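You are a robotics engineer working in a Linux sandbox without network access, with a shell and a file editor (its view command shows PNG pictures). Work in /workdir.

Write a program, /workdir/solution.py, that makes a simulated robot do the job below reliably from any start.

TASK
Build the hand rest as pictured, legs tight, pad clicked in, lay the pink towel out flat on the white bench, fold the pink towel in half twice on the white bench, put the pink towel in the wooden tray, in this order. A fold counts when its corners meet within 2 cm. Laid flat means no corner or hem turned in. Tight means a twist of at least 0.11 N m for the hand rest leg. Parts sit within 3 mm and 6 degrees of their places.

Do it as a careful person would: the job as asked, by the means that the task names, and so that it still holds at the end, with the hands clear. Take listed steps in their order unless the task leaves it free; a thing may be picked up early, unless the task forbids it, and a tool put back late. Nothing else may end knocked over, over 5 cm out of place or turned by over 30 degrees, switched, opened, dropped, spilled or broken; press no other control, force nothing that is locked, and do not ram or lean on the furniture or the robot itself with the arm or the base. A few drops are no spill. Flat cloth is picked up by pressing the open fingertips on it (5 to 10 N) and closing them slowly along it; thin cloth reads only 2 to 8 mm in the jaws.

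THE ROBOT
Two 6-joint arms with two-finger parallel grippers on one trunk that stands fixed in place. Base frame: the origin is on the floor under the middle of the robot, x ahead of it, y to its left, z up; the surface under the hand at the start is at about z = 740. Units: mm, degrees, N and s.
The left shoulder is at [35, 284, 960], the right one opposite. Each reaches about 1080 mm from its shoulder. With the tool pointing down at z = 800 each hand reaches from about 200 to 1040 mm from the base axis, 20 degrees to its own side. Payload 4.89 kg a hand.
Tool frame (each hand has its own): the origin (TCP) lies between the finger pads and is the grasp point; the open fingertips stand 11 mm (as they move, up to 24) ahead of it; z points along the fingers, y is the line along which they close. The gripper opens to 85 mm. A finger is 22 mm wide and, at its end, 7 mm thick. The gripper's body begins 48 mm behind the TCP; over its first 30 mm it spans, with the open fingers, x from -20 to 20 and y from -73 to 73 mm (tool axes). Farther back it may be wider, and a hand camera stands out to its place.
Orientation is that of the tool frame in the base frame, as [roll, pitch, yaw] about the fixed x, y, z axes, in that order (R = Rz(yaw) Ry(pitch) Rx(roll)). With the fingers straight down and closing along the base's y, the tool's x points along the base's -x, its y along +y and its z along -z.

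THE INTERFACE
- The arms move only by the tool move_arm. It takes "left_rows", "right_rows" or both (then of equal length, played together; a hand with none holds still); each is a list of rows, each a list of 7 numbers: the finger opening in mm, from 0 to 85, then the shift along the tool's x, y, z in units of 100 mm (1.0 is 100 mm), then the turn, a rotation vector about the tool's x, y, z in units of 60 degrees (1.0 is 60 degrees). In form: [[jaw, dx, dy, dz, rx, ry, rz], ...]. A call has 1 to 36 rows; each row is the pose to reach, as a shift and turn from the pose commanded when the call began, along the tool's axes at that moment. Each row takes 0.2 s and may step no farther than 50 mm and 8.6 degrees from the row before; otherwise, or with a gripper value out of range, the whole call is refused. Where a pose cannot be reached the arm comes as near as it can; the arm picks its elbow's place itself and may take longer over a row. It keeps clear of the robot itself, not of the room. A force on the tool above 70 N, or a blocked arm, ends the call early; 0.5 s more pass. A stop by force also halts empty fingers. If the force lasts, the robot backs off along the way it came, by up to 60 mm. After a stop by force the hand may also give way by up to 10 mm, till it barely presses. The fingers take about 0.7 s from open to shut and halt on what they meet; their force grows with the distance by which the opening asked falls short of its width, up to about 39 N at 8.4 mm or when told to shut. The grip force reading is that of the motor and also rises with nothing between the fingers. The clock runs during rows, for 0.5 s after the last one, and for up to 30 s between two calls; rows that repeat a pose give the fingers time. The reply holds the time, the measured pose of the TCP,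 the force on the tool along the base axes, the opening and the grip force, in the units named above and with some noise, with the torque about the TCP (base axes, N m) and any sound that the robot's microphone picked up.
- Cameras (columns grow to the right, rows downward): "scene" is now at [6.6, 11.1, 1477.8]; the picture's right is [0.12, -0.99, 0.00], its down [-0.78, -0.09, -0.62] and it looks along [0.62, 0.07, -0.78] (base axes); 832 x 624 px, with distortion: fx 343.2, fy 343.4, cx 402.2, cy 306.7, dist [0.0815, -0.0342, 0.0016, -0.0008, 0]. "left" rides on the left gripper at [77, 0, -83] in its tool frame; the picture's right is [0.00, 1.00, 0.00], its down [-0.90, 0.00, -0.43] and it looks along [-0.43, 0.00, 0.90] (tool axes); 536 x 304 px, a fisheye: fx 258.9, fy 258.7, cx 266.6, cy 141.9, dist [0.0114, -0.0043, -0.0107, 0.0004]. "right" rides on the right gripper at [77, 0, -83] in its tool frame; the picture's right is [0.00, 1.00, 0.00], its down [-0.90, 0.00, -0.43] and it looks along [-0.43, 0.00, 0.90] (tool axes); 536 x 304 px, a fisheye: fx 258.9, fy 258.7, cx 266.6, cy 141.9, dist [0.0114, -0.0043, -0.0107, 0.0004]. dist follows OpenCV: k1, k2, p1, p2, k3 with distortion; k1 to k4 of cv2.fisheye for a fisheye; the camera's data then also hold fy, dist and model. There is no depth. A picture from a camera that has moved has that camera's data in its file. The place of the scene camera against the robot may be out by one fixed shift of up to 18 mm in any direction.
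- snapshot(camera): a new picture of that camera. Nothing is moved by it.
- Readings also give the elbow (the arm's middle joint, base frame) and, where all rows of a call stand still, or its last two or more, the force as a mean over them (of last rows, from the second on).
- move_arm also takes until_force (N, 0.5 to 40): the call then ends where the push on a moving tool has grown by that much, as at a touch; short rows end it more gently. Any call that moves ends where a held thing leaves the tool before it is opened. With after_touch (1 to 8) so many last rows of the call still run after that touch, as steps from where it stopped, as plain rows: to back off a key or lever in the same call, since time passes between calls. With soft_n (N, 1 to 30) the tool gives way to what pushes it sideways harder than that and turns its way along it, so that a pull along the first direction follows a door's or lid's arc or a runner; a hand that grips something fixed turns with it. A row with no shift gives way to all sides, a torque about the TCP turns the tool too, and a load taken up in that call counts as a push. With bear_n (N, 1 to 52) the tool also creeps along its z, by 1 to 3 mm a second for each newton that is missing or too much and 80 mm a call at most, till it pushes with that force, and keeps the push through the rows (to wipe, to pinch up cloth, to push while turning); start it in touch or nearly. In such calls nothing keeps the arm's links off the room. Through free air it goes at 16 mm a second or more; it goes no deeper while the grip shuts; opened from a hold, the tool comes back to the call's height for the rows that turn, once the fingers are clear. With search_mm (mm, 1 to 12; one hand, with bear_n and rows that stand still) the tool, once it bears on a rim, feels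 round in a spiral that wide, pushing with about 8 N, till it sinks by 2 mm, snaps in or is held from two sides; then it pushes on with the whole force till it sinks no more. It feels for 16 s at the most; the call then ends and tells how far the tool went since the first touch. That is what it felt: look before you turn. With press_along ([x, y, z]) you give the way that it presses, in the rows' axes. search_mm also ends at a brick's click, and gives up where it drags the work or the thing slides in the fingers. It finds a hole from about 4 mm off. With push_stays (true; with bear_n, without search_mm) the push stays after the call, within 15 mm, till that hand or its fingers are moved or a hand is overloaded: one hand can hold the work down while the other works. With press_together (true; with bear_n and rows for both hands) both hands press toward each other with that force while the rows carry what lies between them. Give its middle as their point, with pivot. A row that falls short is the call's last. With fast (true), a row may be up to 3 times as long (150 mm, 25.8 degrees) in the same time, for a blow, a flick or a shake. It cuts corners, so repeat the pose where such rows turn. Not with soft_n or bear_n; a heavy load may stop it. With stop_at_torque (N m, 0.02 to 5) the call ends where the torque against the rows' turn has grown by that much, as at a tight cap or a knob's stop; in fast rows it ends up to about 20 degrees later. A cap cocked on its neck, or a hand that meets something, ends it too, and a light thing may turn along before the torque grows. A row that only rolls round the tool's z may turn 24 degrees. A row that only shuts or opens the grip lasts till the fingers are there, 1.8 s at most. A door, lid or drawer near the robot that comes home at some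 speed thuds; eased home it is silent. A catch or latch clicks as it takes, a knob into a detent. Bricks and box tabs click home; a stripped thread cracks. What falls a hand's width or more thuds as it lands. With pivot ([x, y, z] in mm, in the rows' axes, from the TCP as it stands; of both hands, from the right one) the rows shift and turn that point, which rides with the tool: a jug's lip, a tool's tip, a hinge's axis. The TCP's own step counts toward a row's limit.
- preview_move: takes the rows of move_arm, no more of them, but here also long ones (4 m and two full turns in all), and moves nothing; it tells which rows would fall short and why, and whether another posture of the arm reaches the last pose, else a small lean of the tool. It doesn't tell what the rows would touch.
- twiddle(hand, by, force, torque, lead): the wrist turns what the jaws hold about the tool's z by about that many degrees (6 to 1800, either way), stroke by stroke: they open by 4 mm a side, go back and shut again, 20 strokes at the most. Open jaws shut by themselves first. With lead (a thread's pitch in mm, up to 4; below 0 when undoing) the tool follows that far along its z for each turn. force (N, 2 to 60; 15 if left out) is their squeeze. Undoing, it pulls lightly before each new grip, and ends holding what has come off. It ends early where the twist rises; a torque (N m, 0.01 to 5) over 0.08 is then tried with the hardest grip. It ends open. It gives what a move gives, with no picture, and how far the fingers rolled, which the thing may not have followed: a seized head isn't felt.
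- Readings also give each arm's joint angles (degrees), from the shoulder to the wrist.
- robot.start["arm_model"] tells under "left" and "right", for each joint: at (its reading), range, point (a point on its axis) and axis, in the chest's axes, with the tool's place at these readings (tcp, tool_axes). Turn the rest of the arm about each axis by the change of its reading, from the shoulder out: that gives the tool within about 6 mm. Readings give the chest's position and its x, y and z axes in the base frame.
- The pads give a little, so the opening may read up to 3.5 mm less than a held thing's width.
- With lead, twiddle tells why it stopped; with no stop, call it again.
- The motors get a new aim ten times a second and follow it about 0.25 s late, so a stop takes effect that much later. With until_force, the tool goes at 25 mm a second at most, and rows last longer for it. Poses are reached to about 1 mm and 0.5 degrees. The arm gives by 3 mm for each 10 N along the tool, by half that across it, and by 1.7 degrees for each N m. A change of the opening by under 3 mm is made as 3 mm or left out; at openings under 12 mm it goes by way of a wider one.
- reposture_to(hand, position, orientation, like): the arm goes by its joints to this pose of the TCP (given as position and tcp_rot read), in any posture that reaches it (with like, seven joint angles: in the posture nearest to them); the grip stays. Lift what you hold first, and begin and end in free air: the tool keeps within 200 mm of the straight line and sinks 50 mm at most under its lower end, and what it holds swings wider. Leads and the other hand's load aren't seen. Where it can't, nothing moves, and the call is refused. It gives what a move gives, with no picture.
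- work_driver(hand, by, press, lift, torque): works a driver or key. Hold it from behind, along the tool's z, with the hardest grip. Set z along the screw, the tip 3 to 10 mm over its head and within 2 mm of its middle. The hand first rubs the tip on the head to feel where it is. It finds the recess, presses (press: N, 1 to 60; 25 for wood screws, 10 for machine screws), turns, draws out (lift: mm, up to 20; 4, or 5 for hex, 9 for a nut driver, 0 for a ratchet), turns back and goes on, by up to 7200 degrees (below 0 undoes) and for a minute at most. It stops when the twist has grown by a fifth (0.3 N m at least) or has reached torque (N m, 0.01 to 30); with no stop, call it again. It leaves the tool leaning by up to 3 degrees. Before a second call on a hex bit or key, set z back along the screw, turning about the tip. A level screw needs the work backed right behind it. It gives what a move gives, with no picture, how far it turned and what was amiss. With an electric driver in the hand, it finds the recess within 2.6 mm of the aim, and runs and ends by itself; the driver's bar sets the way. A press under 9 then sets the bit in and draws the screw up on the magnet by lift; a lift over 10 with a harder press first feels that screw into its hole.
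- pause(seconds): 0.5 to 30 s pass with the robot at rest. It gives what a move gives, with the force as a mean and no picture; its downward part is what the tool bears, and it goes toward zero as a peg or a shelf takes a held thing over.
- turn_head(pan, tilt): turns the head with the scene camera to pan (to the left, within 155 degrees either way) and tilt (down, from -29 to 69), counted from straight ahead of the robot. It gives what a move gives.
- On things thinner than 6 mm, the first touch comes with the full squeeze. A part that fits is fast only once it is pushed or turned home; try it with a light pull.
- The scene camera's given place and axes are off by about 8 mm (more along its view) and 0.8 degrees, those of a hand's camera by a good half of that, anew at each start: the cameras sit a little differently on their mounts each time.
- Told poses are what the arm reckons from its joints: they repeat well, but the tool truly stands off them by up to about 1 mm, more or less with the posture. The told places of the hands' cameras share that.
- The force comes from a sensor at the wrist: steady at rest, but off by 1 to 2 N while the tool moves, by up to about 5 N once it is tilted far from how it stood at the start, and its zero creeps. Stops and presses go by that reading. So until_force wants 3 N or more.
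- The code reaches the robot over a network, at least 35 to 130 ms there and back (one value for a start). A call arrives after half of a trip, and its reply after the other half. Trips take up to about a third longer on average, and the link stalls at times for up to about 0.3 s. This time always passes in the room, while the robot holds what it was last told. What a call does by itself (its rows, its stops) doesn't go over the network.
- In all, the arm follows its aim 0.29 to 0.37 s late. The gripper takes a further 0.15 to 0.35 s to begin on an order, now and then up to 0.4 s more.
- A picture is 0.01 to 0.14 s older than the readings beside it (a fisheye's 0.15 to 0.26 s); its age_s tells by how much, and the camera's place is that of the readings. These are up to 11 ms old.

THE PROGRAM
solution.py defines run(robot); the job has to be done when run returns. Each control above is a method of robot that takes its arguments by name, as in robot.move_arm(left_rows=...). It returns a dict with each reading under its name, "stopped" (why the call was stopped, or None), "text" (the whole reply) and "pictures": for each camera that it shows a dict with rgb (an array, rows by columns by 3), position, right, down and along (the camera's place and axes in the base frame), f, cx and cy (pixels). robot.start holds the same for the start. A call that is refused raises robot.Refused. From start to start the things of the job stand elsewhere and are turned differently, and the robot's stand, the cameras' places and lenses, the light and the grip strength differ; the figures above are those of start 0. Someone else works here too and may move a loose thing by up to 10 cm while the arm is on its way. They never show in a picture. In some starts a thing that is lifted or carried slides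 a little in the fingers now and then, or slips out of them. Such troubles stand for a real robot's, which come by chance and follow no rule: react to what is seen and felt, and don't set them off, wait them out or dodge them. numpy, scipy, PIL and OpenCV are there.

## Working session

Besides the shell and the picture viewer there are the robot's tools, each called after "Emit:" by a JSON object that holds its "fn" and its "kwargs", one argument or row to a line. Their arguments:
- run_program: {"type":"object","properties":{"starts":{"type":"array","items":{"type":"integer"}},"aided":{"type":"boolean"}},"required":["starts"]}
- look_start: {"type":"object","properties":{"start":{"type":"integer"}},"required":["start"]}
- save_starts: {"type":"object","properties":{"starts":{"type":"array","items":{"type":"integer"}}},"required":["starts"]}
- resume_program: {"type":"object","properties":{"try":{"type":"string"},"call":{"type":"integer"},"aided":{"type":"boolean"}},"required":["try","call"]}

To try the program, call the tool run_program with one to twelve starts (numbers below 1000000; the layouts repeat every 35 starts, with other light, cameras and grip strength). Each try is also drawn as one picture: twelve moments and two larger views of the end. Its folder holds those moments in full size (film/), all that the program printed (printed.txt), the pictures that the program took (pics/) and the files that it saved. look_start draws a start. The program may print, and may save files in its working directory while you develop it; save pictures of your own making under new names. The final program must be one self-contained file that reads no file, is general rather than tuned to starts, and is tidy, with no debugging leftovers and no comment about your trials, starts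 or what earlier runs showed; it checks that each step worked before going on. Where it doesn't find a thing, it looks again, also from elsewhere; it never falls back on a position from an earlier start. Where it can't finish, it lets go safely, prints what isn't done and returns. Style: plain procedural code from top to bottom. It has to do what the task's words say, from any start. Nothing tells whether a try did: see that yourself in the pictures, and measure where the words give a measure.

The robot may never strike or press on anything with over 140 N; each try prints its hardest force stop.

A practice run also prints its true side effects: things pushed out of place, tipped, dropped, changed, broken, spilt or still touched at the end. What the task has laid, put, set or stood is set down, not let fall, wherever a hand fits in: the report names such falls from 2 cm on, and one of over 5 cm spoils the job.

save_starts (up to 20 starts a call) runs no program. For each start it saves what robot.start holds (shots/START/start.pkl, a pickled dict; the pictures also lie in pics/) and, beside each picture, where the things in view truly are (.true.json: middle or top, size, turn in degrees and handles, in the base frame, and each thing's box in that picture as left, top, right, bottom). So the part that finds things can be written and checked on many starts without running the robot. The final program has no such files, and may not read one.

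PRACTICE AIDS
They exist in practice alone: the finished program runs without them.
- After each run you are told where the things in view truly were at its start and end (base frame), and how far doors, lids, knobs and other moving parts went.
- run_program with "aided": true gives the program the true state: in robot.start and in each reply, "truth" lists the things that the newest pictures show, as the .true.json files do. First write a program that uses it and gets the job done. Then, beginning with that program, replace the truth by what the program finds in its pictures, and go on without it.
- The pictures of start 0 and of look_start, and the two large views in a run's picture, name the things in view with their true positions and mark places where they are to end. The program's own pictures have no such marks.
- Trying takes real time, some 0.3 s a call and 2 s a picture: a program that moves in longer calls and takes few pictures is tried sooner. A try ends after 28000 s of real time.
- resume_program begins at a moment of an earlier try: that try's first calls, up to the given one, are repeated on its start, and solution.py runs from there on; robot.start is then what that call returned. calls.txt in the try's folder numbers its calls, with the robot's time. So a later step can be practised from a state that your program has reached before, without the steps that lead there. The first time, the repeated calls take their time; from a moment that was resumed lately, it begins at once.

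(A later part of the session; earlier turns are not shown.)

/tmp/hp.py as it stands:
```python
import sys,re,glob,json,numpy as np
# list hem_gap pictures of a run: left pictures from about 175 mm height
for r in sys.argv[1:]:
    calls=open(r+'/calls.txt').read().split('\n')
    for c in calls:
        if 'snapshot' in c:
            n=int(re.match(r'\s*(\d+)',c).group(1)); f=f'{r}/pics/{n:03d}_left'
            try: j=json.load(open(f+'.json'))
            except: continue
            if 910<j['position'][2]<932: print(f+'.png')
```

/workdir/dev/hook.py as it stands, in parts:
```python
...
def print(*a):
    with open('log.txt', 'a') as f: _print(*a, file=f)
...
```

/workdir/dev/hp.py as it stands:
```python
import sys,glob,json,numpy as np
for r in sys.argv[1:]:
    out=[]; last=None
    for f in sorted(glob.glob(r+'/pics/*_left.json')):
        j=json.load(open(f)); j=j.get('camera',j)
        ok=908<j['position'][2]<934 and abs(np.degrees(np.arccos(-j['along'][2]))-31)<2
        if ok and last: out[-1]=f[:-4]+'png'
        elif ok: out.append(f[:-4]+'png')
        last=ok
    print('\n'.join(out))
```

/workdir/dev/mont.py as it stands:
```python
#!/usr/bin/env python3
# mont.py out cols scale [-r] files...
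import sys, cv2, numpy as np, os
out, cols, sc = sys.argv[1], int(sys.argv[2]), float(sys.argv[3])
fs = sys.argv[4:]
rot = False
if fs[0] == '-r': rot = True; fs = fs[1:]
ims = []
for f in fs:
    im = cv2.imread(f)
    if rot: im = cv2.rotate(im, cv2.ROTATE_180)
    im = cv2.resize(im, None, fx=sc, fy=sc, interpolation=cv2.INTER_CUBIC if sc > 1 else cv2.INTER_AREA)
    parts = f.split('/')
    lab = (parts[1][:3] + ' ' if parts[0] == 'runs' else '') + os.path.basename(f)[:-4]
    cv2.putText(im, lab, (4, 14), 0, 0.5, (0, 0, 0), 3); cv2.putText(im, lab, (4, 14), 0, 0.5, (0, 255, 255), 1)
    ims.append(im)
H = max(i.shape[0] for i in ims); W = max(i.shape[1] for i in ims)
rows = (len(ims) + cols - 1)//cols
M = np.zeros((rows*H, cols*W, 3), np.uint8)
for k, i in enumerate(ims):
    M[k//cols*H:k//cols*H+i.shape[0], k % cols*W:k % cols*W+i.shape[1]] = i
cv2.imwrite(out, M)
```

View /workdir/w/m.png

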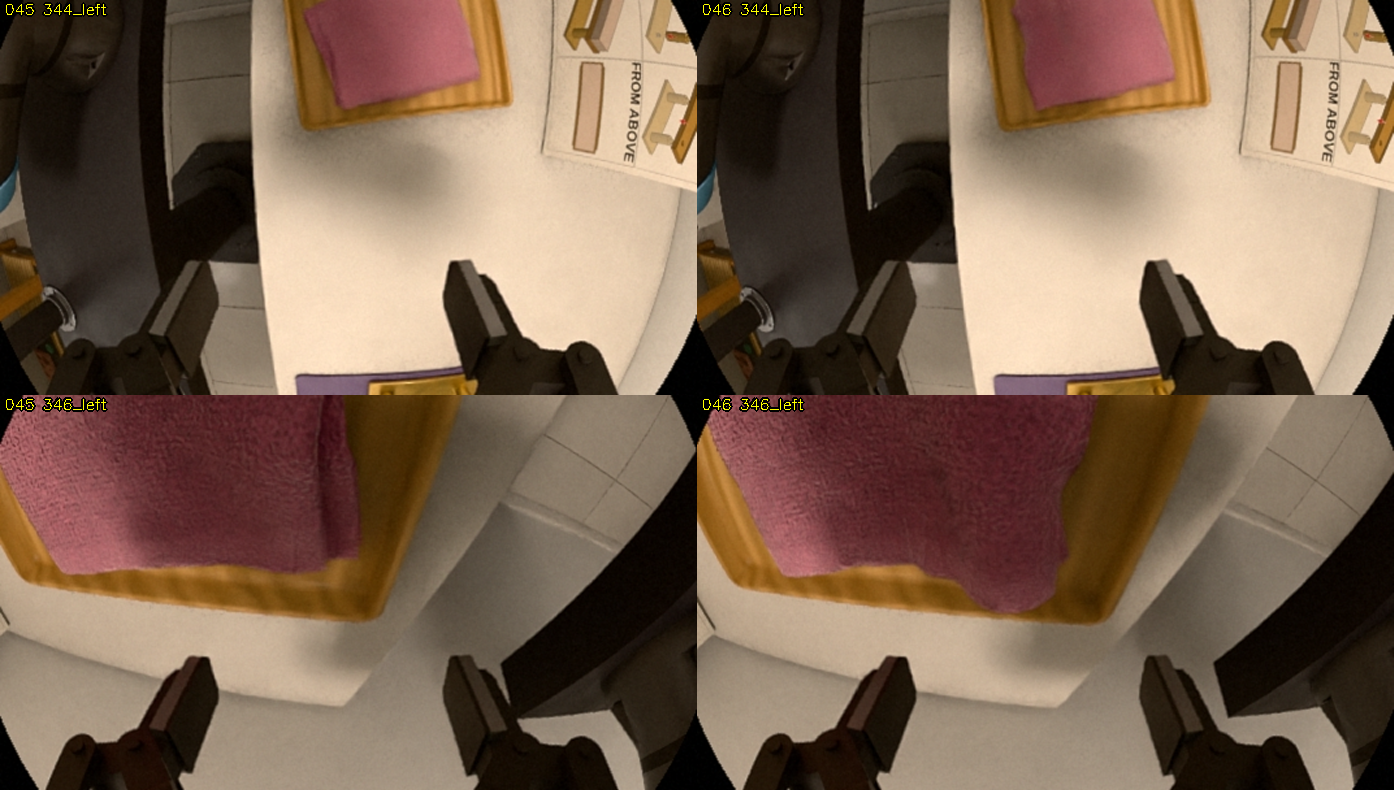

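Emit:
{"fn": "run_program", "kwargs": {
  "starts": [335,336,337,338,339,341,343,344,346,347,348,321]
}}

```text
start 335: the program ran to its end; ended at 796 s after 297 calls; force stops 0; side effects: none; picture: runs/047_start335/film.png
truly, at the start (base frame, mm): hand rest deck middle [645.0, -347.0, 754.0], turned 0.0 degrees; hand rest leg middle [448.0, -301.0, 780.0], turned -171.0 degrees; hand rest leg middle [478.0, -346.0, 780.0], turned -113.0 degrees; wrist pad middle [645.0, -435.0, 762.0], turned 0.0 degrees; pink towel middle [581.0, 39.0, 767.0], its own corners [[504.0, 139.0, 743.0], [637.0, 58.0, 743.0], [499.0, -46.0, 745.0], [621.0, 132.0, 743.0]], 21% lying open; white bench top [795.0, -10.0, 740.0], turned 90.0 degrees; wooden tray top [626.0, 356.0, 746.0], turned -103.0 degrees; hand rest base middle [645.0, -253.0, 756.0], turned 0.0 degrees; purple work board middle [600.0, -345.0, 747.0], turned -90.0 degrees; wooden tray middle [626.0, 356.0, 754.0], turned -103.0 degrees
truly, at the end (base frame, mm): hand rest deck middle [636.0, -251.0, 825.0], turned 4.0 degrees; hand rest leg middle [571.0, -255.0, 792.0], turned -162.0 degrees; hand rest leg middle [701.0, -246.0, 792.0], turned -104.0 degrees; wrist pad middle [636.0, -251.0, 843.0], turned 4.0 degrees; pink towel middle [615.0, 368.0, 758.0], its own corners [[523.0, 438.0, 752.0], [521.0, 439.0, 760.0], [536.0, 437.0, 771.0], [535.0, 438.0, 751.0]], 26% lying open; white bench top [795.0, -10.0, 740.0], turned 90.0 degrees; wooden tray top [626.0, 356.0, 746.0], turned -103.0 degrees
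The job is done.

start 336: the program ran to its end; ended at 1225 s after 503 calls; force stops 0; side effects: none; picture: runs/047_start336/film.png
truly, at the start (base frame, mm): hand rest deck middle [495.0, -197.0, 754.0], turned 0.0 degrees; hand rest leg middle [335.0, -108.0, 780.0], turned -76.0 degrees; hand rest leg middle [354.0, -218.0, 780.0], turned 115.0 degrees; wrist pad middle [502.0, -337.0, 762.0], turned -139.0 degrees; pink towel middle [445.0, 77.0, 769.0], its own corners [[367.0, 155.0, 743.0], [484.0, 82.0, 742.0], [387.0, -35.0, 743.0], [423.0, 207.0, 750.0]], 19% lying open; white bench top [645.0, 140.0, 740.0], turned 90.0 degrees; wooden tray top [435.0, 495.0, 746.0], turned -100.0 degrees; wooden tray middle [435.0, 495.0, 754.0], turned -100.0 degrees; leaflet middle [814.0, 487.0, 873.0], turned -102.0 degrees; purple work board middle [450.0, -195.0, 747.0], turned -90.0 degrees; hand rest base middle [495.0, -103.0, 756.0], turned 0.0 degrees
truly, at the end (base frame, mm): hand rest deck middle [494.0, -103.0, 825.0], turned 1.0 degrees; hand rest leg middle [560.0, -102.0, 792.0], turned -73.0 degrees; hand rest leg middle [430.0, -103.0, 792.0], turned 116.0 degrees; wrist pad middle [494.0, -103.0, 843.0], turned -179.0 degrees; pink towel middle [419.0, 504.0, 758.0], its own corners [[336.0, 567.0, 749.0], [339.0, 570.0, 777.0], [324.0, 572.0, 758.0], [321.0, 567.0, 753.0]], 27% lying open; white bench top [645.0, 140.0, 740.0], turned 90.0 degrees; wooden tray top [435.0, 495.0, 746.0], turned -100.0 degrees; wooden tray middle [435.0, 495.0, 754.0], turned -100.0 degrees
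The job is done.

start 337: the program ran to its end; ended at 1293 s after 561 calls; force stops 0; side effects: none; picture: runs/047_start337/film.png
truly, at the start (base frame, mm): hand rest deck middle [545.0, -247.0, 754.0], turned 0.0 degrees; hand rest leg middle [346.0, -294.0, 780.0], turned 88.0 degrees; hand rest leg middle [396.0, -163.0, 780.0], turned 43.0 degrees; wrist pad middle [474.0, -379.0, 762.0], turned 148.0 degrees; pink towel middle [432.0, 74.0, 767.0], its own corners [[355.0, 163.0, 743.0], [486.0, 88.0, 743.0], [343.0, -3.0, 759.0], [474.0, 183.0, 745.0]], 22% lying open; white bench top [695.0, 90.0, 740.0], turned 90.0 degrees; wooden tray top [537.0, 417.0, 746.0], turned -92.0 degrees; wooden tray middle [537.0, 417.0, 754.0], turned -92.0 degrees; leaflet middle [861.0, 456.0, 873.0], turned -94.0 degrees; purple work board middle [500.0, -245.0, 747.0], turned -90.0 degrees; hand rest base middle [545.0, -153.0, 756.0], turned 0.0 degrees
truly, at the end (base frame, mm): hand rest deck middle [546.0, -153.0, 825.0], turned 0.0 degrees; hand rest leg middle [610.0, -153.0, 792.0], turned 92.0 degrees; hand rest leg middle [480.0, -153.0, 792.0], turned 46.0 degrees; wrist pad middle [546.0, -153.0, 843.0], turned 180.0 degrees; pink towel middle [540.0, 427.0, 759.0], its own corners [[448.0, 484.0, 767.0], [449.0, 483.0, 749.0], [437.0, 476.0, 751.0], [433.0, 477.0, 757.0]], 26% lying open; white bench top [695.0, 90.0, 740.0], turned 90.0 degrees; wooden tray top [537.0, 417.0, 746.0], turned -92.0 degrees; wooden tray middle [537.0, 417.0, 754.0], turned -92.0 degrees
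The job is done.

start 338: the program ran to its end; ended at 779 s after 302 calls; force stops 0; side effects: none; picture: runs/047_start338/film.png
truly, at the start (base frame, mm): hand rest deck middle [545.0, -147.0, 754.0], turned 0.0 degrees; hand rest leg middle [362.0, -190.0, 780.0], turned 177.0 degrees; hand rest leg middle [408.0, -155.0, 780.0], turned 34.0 degrees; wrist pad middle [545.0, -235.0, 762.0], turned 0.0 degrees; pink towel middle [460.0, 219.0, 767.0], its own corners [[372.0, 290.0, 743.0], [492.0, 223.0, 742.0], [419.0, 97.0, 744.0], [494.0, 312.0, 744.0]], 21% lying open; white bench top [695.0, 190.0, 740.0], turned 90.0 degrees; wooden tray top [497.0, 481.0, 746.0], turned -81.0 degrees; hand rest base middle [545.0, -53.0, 756.0], turned 0.0 degrees; purple work board middle [500.0, -145.0, 747.0], turned -90.0 degrees; wooden tray middle [497.0, 481.0, 754.0], turned -81.0 degrees; leaflet middle [895.0, 437.0, 873.0], turned -88.0 degrees
truly, at the end (base frame, mm): hand rest deck middle [544.0, -54.0, 825.0], turned 0.0 degrees; hand rest leg middle [480.0, -54.0, 792.0], turned -179.0 degrees; hand rest leg middle [610.0, -53.0, 792.0], turned 37.0 degrees; wrist pad middle [544.0, -54.0, 843.0], turned 0.0 degrees; pink towel middle [482.0, 490.0, 758.0], its own corners [[369.0, 524.0, 750.0], [379.0, 534.0, 763.0], [385.0, 534.0, 773.0], [381.0, 525.0, 749.0]], 26% lying open; white bench top [695.0, 190.0, 740.0], turned 90.0 degrees; wooden tray top [497.0, 481.0, 746.0], turned -81.0 degrees; wooden tray middle [497.0, 481.0, 754.0], turned -81.0 degrees
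The job is done.

start 339: the program ran to its end; ended at 875 s after 343 calls; force stops 0; side effects: none; picture: runs/047_start339/film.png
truly, at the start (base frame, mm): hand rest deck middle [595.0, -197.0, 754.0], turned 0.0 degrees; hand rest leg middle [428.0, -114.0, 780.0], turned 81.0 degrees; hand rest leg middle [392.0, -192.0, 780.0], turned -176.0 degrees; wrist pad middle [610.0, -319.0, 762.0], turned -10.0 degrees; pink towel middle [557.0, 165.0, 767.0], its own corners [[483.0, 261.0, 743.0], [612.0, 171.0, 742.0], [476.0, 82.0, 743.0], [550.0, 281.0, 745.0]], 20% lying open; white bench top [745.0, 140.0, 740.0], turned 90.0 degrees; wooden tray top [508.0, 450.0, 746.0], turned -96.0 degrees; hand rest base middle [595.0, -103.0, 756.0], turned 0.0 degrees; purple work board middle [550.0, -195.0, 747.0], turned -90.0 degrees; leaflet middle [801.0, 503.0, 873.0], turned -84.0 degrees; wooden tray middle [508.0, 450.0, 754.0], turned -96.0 degrees
truly, at the end (base frame, mm): hand rest deck middle [594.0, -103.0, 825.0], turned -1.0 degrees; hand rest leg middle [529.0, -103.0, 792.0], turned 85.0 degrees; hand rest leg middle [659.0, -104.0, 792.0], turned -172.0 degrees; wrist pad middle [594.0, -103.0, 843.0], turned -1.0 degrees; pink towel middle [505.0, 464.0, 758.0], its own corners [[401.0, 517.0, 752.0], [403.0, 516.0, 763.0], [415.0, 518.0, 773.0], [409.0, 517.0, 749.0]], 26% lying open; white bench top [745.0, 140.0, 740.0], turned 90.0 degrees; wooden tray top [508.0, 450.0, 746.0], turned -96.0 degrees; wooden tray middle [508.0, 450.0, 754.0], turned -96.0 degrees
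The job is done.

start 341: the program ran to its end; ended at 843 s after 329 calls; force stops 0; side effects: none; picture: runs/047_start341/film.png
truly, at the start (base frame, mm): hand rest deck middle [495.0, -247.0, 754.0], turned 0.0 degrees; hand rest leg middle [295.0, -221.0, 780.0], turned 85.0 degrees; hand rest leg middle [296.0, -127.0, 780.0], turned 15.0 degrees; wrist pad middle [387.0, -383.0, 762.0], turned -144.0 degrees; pink towel middle [434.0, 118.0, 764.0], its own corners [[357.0, 209.0, 743.0], [473.0, 125.0, 742.0], [371.0, 25.0, 743.0], [476.0, 221.0, 745.0]], 21% lying open; white bench top [645.0, 90.0, 740.0], turned 90.0 degrees; wooden tray top [419.0, 452.0, 746.0], turned -94.0 degrees; wooden tray middle [419.0, 452.0, 754.0], turned -94.0 degrees; hand rest base middle [495.0, -153.0, 756.0], turned 0.0 degrees; purple work board middle [450.0, -245.0, 747.0], turned -90.0 degrees; leaflet middle [820.0, 435.0, 873.0], turned -98.0 degrees
truly, at the end (base frame, mm): hand rest deck middle [493.0, -152.0, 825.0], turned 1.0 degrees; hand rest leg middle [559.0, -152.0, 792.0], turned 88.0 degrees; hand rest leg middle [429.0, -153.0, 792.0], turned 19.0 degrees; wrist pad middle [493.0, -152.0, 843.0], turned -179.0 degrees; pink towel middle [421.0, 459.0, 759.0], its own corners [[334.0, 519.0, 767.0], [329.0, 510.0, 749.0], [320.0, 514.0, 752.0], [321.0, 520.0, 760.0]], 26% lying open; white bench top [645.0, 90.0, 740.0], turned 90.0 degrees; wooden tray top [419.0, 452.0, 746.0], turned -94.0 degrees; wooden tray middle [419.0, 452.0, 754.0], turned -94.0 degrees
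The job is done.

start 343: the program ran to its end; ended at 1862 s after 833 calls; force stops 0; side effects: none; picture: runs/047_start343/film.png
truly, at the start (base frame, mm): hand rest deck middle [595.0, -197.0, 754.0], turned 0.0 degrees; hand rest leg middle [451.0, -221.0, 780.0], turned 120.0 degrees; hand rest leg middle [390.0, -197.0, 780.0], turned 159.0 degrees; wrist pad middle [587.0, -323.0, 762.0], turned -143.0 degrees; pink towel middle [476.0, 141.0, 768.0], its own corners [[387.0, 210.0, 743.0], [524.0, 149.0, 743.0], [410.0, 33.0, 745.0], [447.0, 263.0, 747.0]], 20% lying open; white bench top [745.0, 140.0, 740.0], turned 90.0 degrees; wooden tray top [540.0, 508.0, 746.0], turned -63.0 degrees; purple work board middle [550.0, -195.0, 747.0], turned -90.0 degrees; hand rest base middle [595.0, -103.0, 756.0], turned 0.0 degrees; wooden tray middle [540.0, 508.0, 754.0], turned -63.0 degrees; leaflet middle [874.0, 499.0, 873.0], turned -86.0 degrees
truly, at the end (base frame, mm): hand rest deck middle [594.0, -102.0, 825.0], turned 0.0 degrees; hand rest leg middle [659.0, -103.0, 792.0], turned 123.0 degrees; hand rest leg middle [529.0, -102.0, 792.0], turned 163.0 degrees; wrist pad middle [594.0, -102.0, 843.0], turned 180.0 degrees; pink towel middle [536.0, 520.0, 758.0], its own corners [[420.0, 521.0, 754.0], [419.0, 523.0, 760.0], [434.0, 532.0, 770.0], [427.0, 529.0, 751.0]], 26% lying open; white bench top [745.0, 140.0, 740.0], turned 90.0 degrees; wooden tray top [540.0, 508.0, 746.0], turned -63.0 degrees; wooden tray middle [540.0, 508.0, 754.0], turned -63.0 degrees
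The job is done.

start 344: the program ran to its end; ended at 781 s after 280 calls; force stops 0; side effects: none; picture: runs/047_start344/film.png
truly, at the start (base frame, mm): hand rest deck middle [595.0, -247.0, 754.0], turned 0.0 degrees; hand rest leg middle [418.0, -271.0, 780.0], turned -106.0 degrees; hand rest leg middle [452.0, -145.0, 780.0], turned -180.0 degrees; wrist pad middle [548.0, -362.0, 762.0], turned -6.0 degrees; pink towel middle [473.0, 92.0, 767.0], its own corners [[382.0, 163.0, 743.0], [527.0, 110.0, 744.0], [417.0, -22.0, 743.0], [469.0, 227.0, 756.0]], 19% lying open; white bench top [745.0, 90.0, 740.0], turned 90.0 degrees; wooden tray top [551.0, 352.0, 746.0], turned -88.0 degrees; wooden tray middle [551.0, 352.0, 754.0], turned -88.0 degrees; purple work board middle [550.0, -245.0, 747.0], turned -90.0 degrees; hand rest base middle [595.0, -153.0, 756.0], turned 0.0 degrees; leaflet middle [844.0, 458.0, 873.0], turned -88.0 degrees
truly, at the end (base frame, mm): hand rest deck middle [593.0, -151.0, 825.0], turned 0.0 degrees; hand rest leg middle [528.0, -151.0, 792.0], turned -101.0 degrees; hand rest leg middle [658.0, -152.0, 792.0], turned -176.0 degrees; wrist pad middle [593.0, -151.0, 843.0], turned 0.0 degrees; pink towel middle [556.0, 363.0, 760.0], its own corners [[446.0, 390.0, 751.0], [447.0, 397.0, 760.0], [457.0, 397.0, 769.0], [458.0, 391.0, 749.0]], 25% lying open; white bench top [745.0, 90.0, 740.0], turned 90.0 degrees; wooden tray top [551.0, 352.0, 746.0], turned -88.0 degrees; wooden tray middle [551.0, 352.0, 754.0], turned -88.0 degrees
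The job is done.

start 346: the program ran to its end; ended at 1319 s after 571 calls; force stops 1, the hardest at 71 N; side effects: none; picture: runs/047_start346/film.png
truly, at the start (base frame, mm): hand rest deck middle [545.0, -297.0, 754.0], turned 0.0 degrees; hand rest leg middle [370.0, -299.0, 780.0], turned -87.0 degrees; hand rest leg middle [338.0, -238.0, 780.0], turned -116.0 degrees; wrist pad middle [442.0, -417.0, 762.0], turned -173.0 degrees; pink towel middle [559.0, 48.0, 765.0], its own corners [[476.0, 142.0, 743.0], [609.0, 75.0, 743.0], [489.0, -62.0, 746.0], [580.0, 151.0, 743.0]], 22% lying open; white bench top [695.0, 40.0, 740.0], turned 90.0 degrees; wooden tray top [535.0, 386.0, 746.0], turned -84.0 degrees; purple work board middle [500.0, -295.0, 747.0], turned -90.0 degrees; hand rest base middle [545.0, -203.0, 756.0], turned 0.0 degrees; leaflet middle [827.0, 390.0, 873.0], turned -81.0 degrees; wooden tray middle [535.0, 386.0, 754.0], turned -84.0 degrees
truly, at the end (base frame, mm): hand rest deck middle [545.0, -204.0, 825.0], turned 0.0 degrees; hand rest leg middle [610.0, -204.0, 792.0], turned -80.0 degrees; hand rest leg middle [480.0, -203.0, 792.0], turned -113.0 degrees; wrist pad middle [545.0, -204.0, 843.0], turned 180.0 degrees; pink towel middle [530.0, 404.0, 759.0], its own corners [[416.0, 427.0, 752.0], [419.0, 429.0, 760.0], [428.0, 431.0, 773.0], [424.0, 438.0, 749.0]], 26% lying open; white bench top [695.0, 40.0, 740.0], turned 90.0 degrees; wooden tray top [535.0, 386.0, 746.0], turned -84.0 degrees; wooden tray middle [535.0, 386.0, 754.0], turned -84.0 degrees
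The job is done.

start 347: the program ran to its end; ended at 1303 s after 590 calls; force stops 0; side effects: none; picture: runs/047_start347/film.png
truly, at the start (base frame, mm): hand rest deck middle [645.0, -297.0, 754.0], turned 0.0 degrees; hand rest leg middle [494.0, -311.0, 780.0], turned 133.0 degrees; hand rest leg middle [445.0, -210.0, 780.0], turned -140.0 degrees; wrist pad middle [625.0, -405.0, 762.0], turned -7.0 degrees; pink towel middle [627.0, 37.0, 766.0], its own corners [[556.0, 137.0, 743.0], [682.0, 49.0, 743.0], [584.0, 16.0, 750.0], [658.0, 153.0, 745.0]], 22% lying open; white bench top [795.0, 40.0, 740.0], turned 90.0 degrees; wooden tray top [557.0, 323.0, 746.0], turned -89.0 degrees; purple work board middle [600.0, -295.0, 747.0], turned -90.0 degrees; hand rest base middle [645.0, -203.0, 756.0], turned 0.0 degrees; wooden tray middle [557.0, 323.0, 754.0], turned -89.0 degrees; leaflet middle [918.0, 400.0, 873.0], turned -81.0 degrees
truly, at the end (base frame, mm): hand rest deck middle [646.0, -202.0, 825.0], turned 0.0 degrees; hand rest leg middle [710.0, -202.0, 792.0], turned 139.0 degrees; hand rest leg middle [580.0, -203.0, 792.0], turned -140.0 degrees; wrist pad middle [646.0, -202.0, 843.0], turned 0.0 degrees; pink towel middle [541.0, 333.0, 759.0], its own corners [[431.0, 378.0, 750.0], [438.0, 380.0, 761.0], [448.0, 379.0, 773.0], [442.0, 377.0, 749.0]], 26% lying open; white bench top [795.0, 40.0, 740.0], turned 90.0 degrees; wooden tray top [557.0, 322.0, 746.0], turned -89.0 degrees; wooden tray middle [557.0, 322.0, 754.0], turned -89.0 degrees
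The job is done.

start 348: the program ran to its end; ended at 1522 s after 675 calls; force stops 0; side effects: none; picture: runs/047_start348/film.png
truly, at the start (base frame, mm): hand rest deck middle [595.0, -297.0, 754.0], turned 0.0 degrees; hand rest leg middle [421.0, -182.0, 780.0], turned -60.0 degrees; hand rest leg middle [468.0, -233.0, 780.0], turned 174.0 degrees; wrist pad middle [579.0, -436.0, 762.0], turned 39.0 degrees; pink towel middle [553.0, 22.0, 770.0], its own corners [[468.0, 98.0, 743.0], [607.0, 48.0, 743.0], [479.0, -71.0, 744.0], [522.0, 147.0, 749.0]], 19% lying open; white bench top [745.0, 40.0, 740.0], turned 90.0 degrees; wooden tray top [498.0, 409.0, 746.0], turned -89.0 degrees; purple work board middle [550.0, -295.0, 747.0], turned -90.0 degrees; hand rest base middle [595.0, -203.0, 756.0], turned 0.0 degrees; wooden tray middle [498.0, 409.0, 754.0], turned -89.0 degrees
truly, at the end (base frame, mm): hand rest deck middle [594.0, -203.0, 825.0], turned 0.0 degrees; hand rest leg middle [530.0, -203.0, 792.0], turned -58.0 degrees; hand rest leg middle [660.0, -203.0, 792.0], turned 178.0 degrees; wrist pad middle [594.0, -203.0, 843.0], turned -1.0 degrees; pink towel middle [486.0, 424.0, 758.0], its own corners [[382.0, 469.0, 759.0], [379.0, 465.0, 752.0], [385.0, 471.0, 749.0], [392.0, 470.0, 776.0]], 26% lying open; white bench top [745.0, 40.0, 740.0], turned 90.0 degrees; wooden tray top [498.0, 409.0, 746.0], turned -89.0 degrees; wooden tray middle [498.0, 409.0, 754.0], turned -89.0 degrees
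The job is done.

start 321: the program ran to its end; ended at 798 s after 311 calls; force stops 0; side effects: none; picture: runs/047_start321/film.png
truly, at the start (base frame, mm): hand rest deck middle [445.0, -297.0, 754.0], turned 0.0 degrees; hand rest leg middle [232.0, -243.0, 780.0], turned 58.0 degrees; hand rest leg middle [305.0, -206.0, 780.0], turned 95.0 degrees; wrist pad middle [445.0, -385.0, 762.0], turned 0.0 degrees; pink towel middle [386.0, 30.0, 765.0], its own corners [[301.0, 115.0, 743.0], [424.0, 39.0, 742.0], [307.0, -58.0, 745.0], [421.0, 144.0, 745.0]], 24% lying open; white bench top [595.0, 40.0, 740.0], turned 90.0 degrees; wooden tray top [382.0, 307.0, 746.0], turned -79.0 degrees; wooden tray middle [382.0, 307.0, 754.0], turned -79.0 degrees; leaflet middle [805.0, 363.0, 873.0], turned -84.0 degrees; hand rest base middle [445.0, -203.0, 756.0], turned 0.0 degrees; purple work board middle [400.0, -295.0, 747.0], turned -90.0 degrees
truly, at the end (base frame, mm): hand rest deck middle [444.0, -203.0, 825.0], turned 0.0 degrees; hand rest leg middle [379.0, -203.0, 792.0], turned 62.0 degrees; hand rest leg middle [509.0, -204.0, 792.0], turned 97.0 degrees; wrist pad middle [444.0, -203.0, 843.0], turned 0.0 degrees; pink towel middle [368.0, 312.0, 759.0], its own corners [[264.0, 345.0, 749.0], [259.0, 348.0, 765.0], [271.0, 353.0, 780.0], [272.0, 345.0, 749.0]], 26% lying open; white bench top [595.0, 40.0, 740.0], turned 90.0 degrees; wooden tray top [382.0, 307.0, 746.0], turned -79.0 degrees; wooden tray middle [382.0, 307.0, 754.0], turned -79.0 degrees
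The job is done.
```

```bash
cd /workdir; cp solution.py dev/solution_047.py; tail -n 3 runs/047_*/printed.txt
```

```text
==> runs/047_start321/printed.txt <==
The job is done.

==> runs/047_start335/printed.txt <==
The job is done.

==> runs/047_start336/printed.txt <==
The job is done.

==> runs/047_start337/printed.txt <==
The job is done.

==> runs/047_start338/printed.txt <==
The job is done.

==> runs/047_start339/printed.txt <==
The job is done.

==> runs/047_start341/printed.txt <==
The job is done.

==> runs/047_start343/printed.txt <==
The job is done.

==> runs/047_start344/printed.txt <==
The job is done.

==> runs/047_start346/printed.txt <==
The job is done.

==> runs/047_start347/printed.txt <==
The job is done.

==> runs/047_start348/printed.txt <==
The job is done.
```

```bash
cd /workdir; cat > dev/sp.py <<'E'
import sys,re,json,numpy as np
for l in sys.stdin:
    if not l.strip(): continue
    s,c=l.split(None,1); C=np.array(json.loads(c))[:,:2]; print(s,'%.1f'%np.linalg.norm(C[:,None]-C,axis=2).max(),end=' | ')
print()
E
python3 dev/sp.py <<'E'
335 [[523,438,752],[521,439,760],[536,437,771],[535,438,751]]
336 [[336,567,749],[339,570,777],[324,572,758],[321,567,753]]
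337 [[448,484,767],[449,483,749],[437,476,751],[433,477,757]]
338 [[369,524,750],[379,534,763],[385,534,773],[381,525,749]]
339 [[401,517,752],[403,516,763],[415,518,773],[409,517,749]]
341 [[334,519,767],[329,510,749],[320,514,752],[321,520,760]]
343 [[420,521,754],[419,523,760],[434,532,770],[427,529,751]]
344 [[446,390,751],[447,397,760],[457,397,769],[458,391,749]]
346 [[416,427,752],[419,429,760],[428,431,773],[424,438,749]]
347 [[431,378,750],[438,380,761],[448,379,773],[442,377,749]]
348 [[382,469,759],[379,465,752],[385,471,749],[392,470,776]]
321 [[264,345,749],[259,348,765],[271,353,780],[272,345,749]]
E
grep -v "s move_arm$\|s snapshot$\|s preview_move$\|s turn_head$\|s pause$" runs/047_*/calls.txt | cut -c10-170 | grep -v "until\|touch\|twiddle" | head -40; for r in runs/047_*; do echo $r $(python3 dev/hp.py $r | sed 's/.*pics.//; s/_left.png//'); done
```

```text
335 15.1 | 336 18.2 | 337 17.1 | 338 18.9 | 339 14.0 | 341 14.9 | 343 17.8 | 344 13.0 | 346 13.6 | 347 17.0 | 348 13.9 | 321 13.3 | 
runs/047_start321 309 347
runs/047_start335 280 333
runs/047_start336 510 547
runs/047_start337 577 607
runs/047_start338 292 337
runs/047_start339 343 381
runs/047_start341 336 366
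runs/047_start343 299 581 674 856 885
runs/047_start344 277 315
runs/047_start346 326 578 615
runs/047_start347 326 598 635
runs/047_start348 686 723
```

View /workdir/runs/047_start346/film.png

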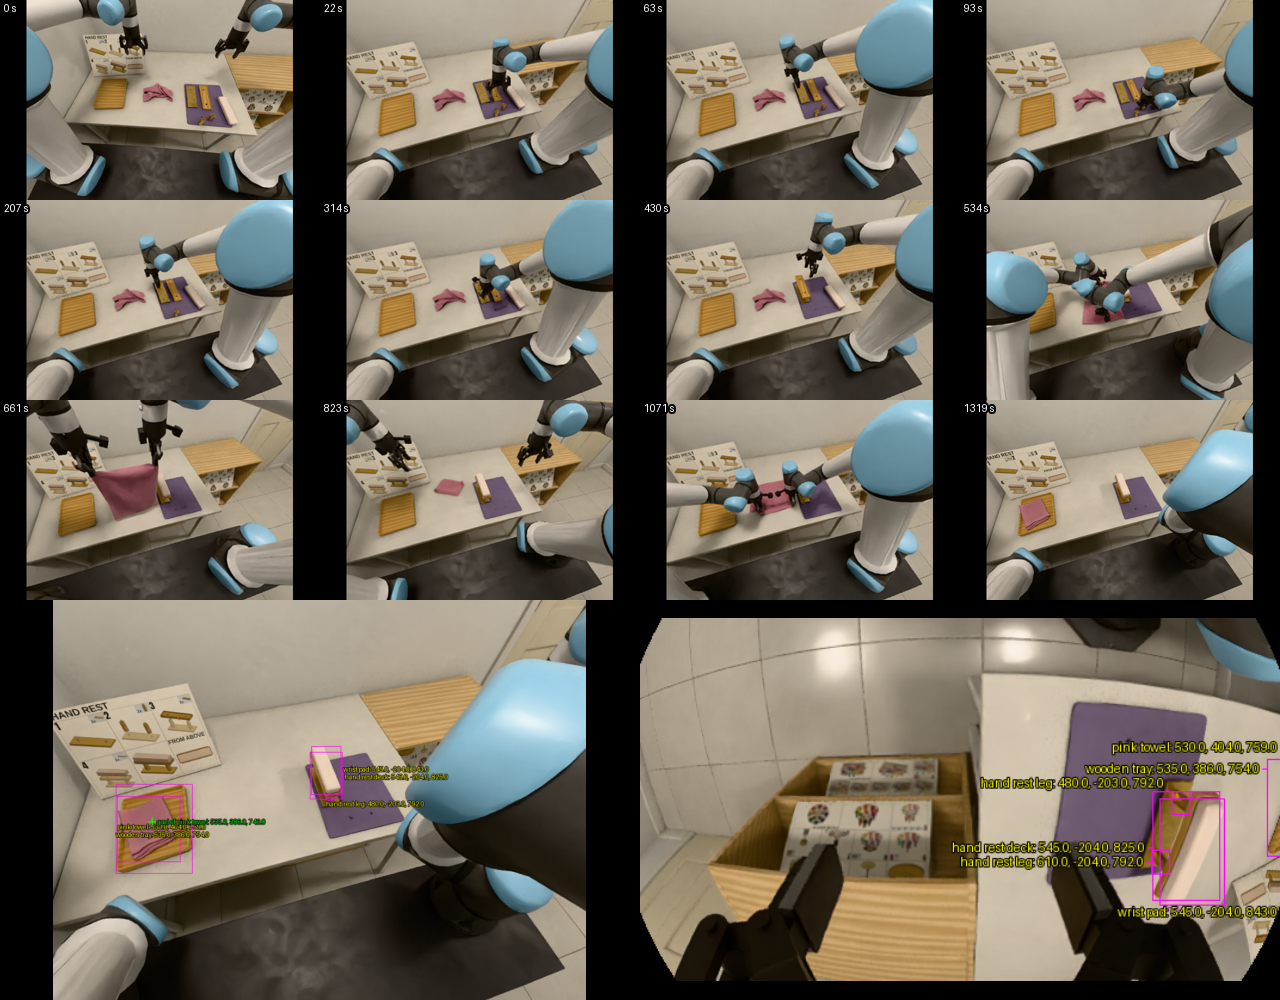

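```bash
cd /workdir; r=runs/047_start346; ls $r $r/film; awk '{print $4}' $r/calls.txt | sort | uniq -c; ls $r/pics/*.png | wc -l; python3 - <<'E'
import re
L=[l.split() for l in open('/workdir/runs/047_start346/calls.txt')]
t=0; out=[]
for l in L:
    n,tt,name=l[0],float(l[1]),l[3]
    if name=='snapshot': out.append('S')
    elif name=='preview_move': out.append('p')
    elif name=='move_arm': out.append('%.0f'%(10*(tt-t)))
    else: out.append('%s%.0f'%(name[:2],tt-t))
    if int(n)%25==0: out.append('\n[%s t%.0f]'%(n,tt))
    t=tt
print(' '.join(out))
E
```

```text
runs/047_start346:
calls.txt
film
film.png
pics
printed.txt
solution.py

runs/047_start346/film:
00_0s.png
01_22s.png
02_63s.png
03_93s.png
04_207s.png
05_314s.png
06_430s.png
07_534s.png
08_661s.png
09_823s.png
10_1071s.png
11_1319s.png
    406 move_arm
      1 pause
     16 preview_move
    143 snapshot
      1 turn_head
      4 twiddle
146
pa1 34 tu1 S 36 S 42 S 15 18 S 42 S 42 S 28 S 42 52 S 45 S 42 S 47 
[25 t52] 38 S 28 S 44 S 68 S 43 S 28 S 44 S p p 44 S 16 26 22 27 41 14 20 
[50 t104] tw66 tw24 20 17 34 S 28 S 44 S 68 S 43 S 28 S 45 S p p 44 S 16 26 22 
[75 t238] 24 41 14 21 tw67 tw24 22 16 36 S 28 S 45 S 68 S 42 S 29 S 44 S 68 S 46 
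[100 t384] S 16 25 30 24 40 14 16 81 10 24 16 26 S 28 S 43 S 68 S 42 S 28 S 45 
[125 t442] S 68 S 46 S 16 26 29 30 43 16 21 24 30 16 36 S 45 S 26 S 27 S p 58 
[150 t499] S S 24 49 14 16 22 14 58 22 17 23 12 14 28 14 16 34 49 S 26 S 26 S p 
[175 t548] 60 S S 23 40 21 16 26 28 14 16 12 18 35 14 16 39 32 S 26 S 26 S p 54 
[200 t600] S S 22 42 15 16 22 12 13 16 12 18 34 15 16 11 19 34 34 S 26 S 27 S p 
[225 t641] 56 S S 22 35 14 16 24 26 14 16 12 19 34 14 17 38 35 S 26 S 26 S 60 S 
[250 t693] S 24 34 14 28 22 14 22 14 19 14 16 40 44 S 27 S 26 S 61 S S 22 42 14 
[275 t743] 18 20 16 18 22 14 16 42 45 S 26 S 26 S 45 S p 44 S S 23 47 14 16 25 
[300 t792] 18 19 16 12 18 34 21 16 40 32 S 26 S 26 S 33 S 27 S 26 S p 70 S S 
[325 t836] 27 38 14 16 26 18 14 16 12 18 34 15 16 38 34 S 26 S 26 S p 50 S S 23 
[350 t883] 48 14 16 24 18 31 16 13 18 34 14 16 38 32 S 27 S 26 S p 64 S S 24 38 
[375 t935] 21 16 24 18 37 20 18 24 13 15 28 14 16 34 48 S 27 S 26 S p 46 S S 22 
[400 t983] 32 21 16 26 21 18 16 12 18 34 14 16 38 34 S 26 S 26 S p 54 S S 24 42 
[425 t1032] 14 16 24 24 15 16 12 20 35 14 16 38 32 S 26 S 26 S p 52 S S 23 43 15 
[450 t1079] 16 22 10 14 16 12 18 34 14 16 38 32 S 26 S 26 S p 56 S S 24 38 14 16 
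[475 t1125] 25 26 17 16 12 18 34 15 16 38 32 S 26 S 26 S 58 S S 24 36 16 26 22 14 
[500 t1175] 20 14 18 14 16 41 44 S 27 S 26 S 58 S S 25 32 14 19 20 16 18 14 14 16 
[525 t1222] 44 44 S 26 S 26 S 46 S 50 S 25 40 14 16 24 36 S 36 19 15 18 12 21 16 
[550 t1276] 26 S 26 S 26 S S 23 S 78 S 48 S 40 30 14 18 20 47 S 26
```

```bash
cd /workdir; grep -h "stopped" runs/0[1-4]*/log.txt | sed 's/.*stopped/stopped/; s/row [0-9]*/row/; s/[0-9.]\+/N/g' | cut -c1-90 | sort | uniq -c | sort -rn | head -14; grep "force on the tool\|over the limit\|N on the tool\|blocked" runs/0[1-4]*/log.txt | cut -c6-260 | head -20; fs=$(for r in runs/047_start{343,346,347}; do python3 dev/hp.py $r; done); python3 dev/mont.py w/m.png 3 1.1 $fs
```

```text
    397 stopped in row (right hand): the force on the tool changed by as much as was asked; the co
    312 stopped in row (left hand): the force on the tool changed by as much as was asked; the com
     27 stopped in row (right hand): it sank and bears again, or is held from two sides; the comma
      9 stopped in row (right hand): the held thing left the tool; the commanded pose is now the m
      9 stopped in row (left hand): the force on the tool changed by as much as was asked (hand on
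      5 stopped in row (left hand): the arm was blocked; the commanded pose is now the measured on
      5 stopped in row (left hand): the arm was blocked (forearm on something outside); the comman
      2 stopped in row (left hand): the arm was blocked (arm near the other arm); the commanded po
012_start6/log.txt:90 90 -90 0 True 192 stopped in row 17 (left hand): the force on the tool changed by as much as was asked (hand on the other arm); the commanded pose now lies on the row's line, as far along as the tool got stopped in row 17 (left hand)
012_start6/log.txt:90 90 -90 15 True 121 stopped in row 24 (left hand): the force on the tool changed by as much as was asked (hand on the other arm); the commanded pose now lies on the row's line, as far along as the tool got  103.1 116.8
012_start6/log.txt:135 120 -45 0 True 180 stopped in row 17 (left hand): the force on the tool changed by as much as was asked; the commanded pose now lies on the row's line, as far along as the tool got  142.8 73.7
012_start6/log.txt:155 120 -25 0 True 132 stopped in row 22 (left hand): the force on the tool changed by as much as was asked (hand on the other arm); the commanded pose now lies on the row's line, as far along as the tool got  146.8 56.3
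012_start6/log.txt:155 120 -25 15 True 99 stopped in row 25 (left hand): the force on the tool changed by as much as was asked (hand on the other arm); the commanded pose now lies on the row's line, as far along as the tool got  142.8 52.0
012_start6/log.txt:45 45 -115 0 True 132 stopped in row 22 (left hand): the force on the tool changed by as much as was asked (hand on the other arm); the commanded pose now lies on the row's line, as far along as the tool got  65.3 150.8
012_start6/log.txt:45 45 -115 15 True 120 stopped in row 24 (left hand): the force on the tool changed by as much as was asked (hand on the other arm); the commanded pose now lies on the row's line, as far along as the tool got  58.0 147.7
012_start6/log.txt:45 45 45 0 True 150 stopped in row 21 (left hand): the force on the tool changed by as much as was asked (hand on the other arm); the commanded pose now lies on the row's line, as far along as the tool got  64.1 -9.2
012_start6/log.txt:90 90 90 0 True 150 stopped in row 21 (left hand): the force on the tool changed by as much as was asked (hand on the other arm); the commanded pose now lies on the row's line, as far along as the tool got stopped in row 21 (left hand):
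012_start6/log.txt:0 0 0 0 True 192 stopped in row 17 (left hand): the arm was blocked (arm near the other arm); the commanded pose is now the measured one  22.8 42.6
014_start103/log.txt:      #43 t87 {'until_force': 4} r [661.2,-201.4,821.1] F[0.2,0.0,1.3] w23.6 stopped in row 10 (right hand): the force on the tool changed by as much as was asked; the commanded pose now 
014_start103/log.txt:      #74 t233 {'until_force': 4} r [531.8,-202.4,819.8] F[-0.4,-0.8,-0.9] w23.6 stopped in row 10 (right hand): the force on the tool changed by as much as was asked; the commanded pose now 
014_start103/log.txt:      #97 t377 {'until_force': 4} r [593.9,-200.9,847.3] F[-0.5,-0.5,0.6] w58.0 stopped in row 9 (right hand): the force on the tool changed by as much as was asked; the commanded pose now l
014_start103/log.txt:      #124 t429 {'until_force': 4} r [592.6,-201.2,865.1] F[-0.4,-1.4,-0.4] w50.3 stopped in row 11 (right hand): the force on the tool changed by as much as was asked; the commanded pose now 
014_start74/log.txt:      #43 t90 {'until_force': 4} r [611.4,-100.9,821.8] F[-0.1,0.3,0.7] w24.0 stopped in row 10 (right hand): the force on the tool changed by as much as was asked; the commanded pose now 
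014_start74/log.txt:      #74 t239 {'until_force': 4} r [481.5,-101.1,820.4] F[0.3,0.2,0.2] w23.6 stopped in row 10 (right hand): the force on the tool changed by as much as was asked; the commanded pose now 
014_start74/log.txt:      #97 t372 {'until_force': 4} r [545.3,-100.7,848.9] F[0.0,0.3,0.8] w58.0 stopped in row 8 (right hand): the force on the tool changed by as much as was asked; the commanded pose now l
014_start76/log.txt:      #43 t89 {'until_force': 4} r [510.5,-202.7,815.2] F[-0.3,-1.4,-0.4] w23.5 stopped in row 12 (right hand): the force on the tool changed by as much as was asked; the commanded pose now 
014_start80/log.txt:      #43 t87 {'until_force': 4} r [660.5,-151.6,820.3] F[0.3,0.3,-0.4] w23.7 stopped in row 10 (right hand): the force on the tool changed by as much as was asked; the commanded pose now 
014_start80/log.txt:      #66 t233 {'until_force': 4} r [532.0,-162.0,820.3] F[0.4,-0.8,0.9] w23.7 stopped in row 10 (right hand): the force on the tool changed by as much as was asked; the commanded pose now 
```

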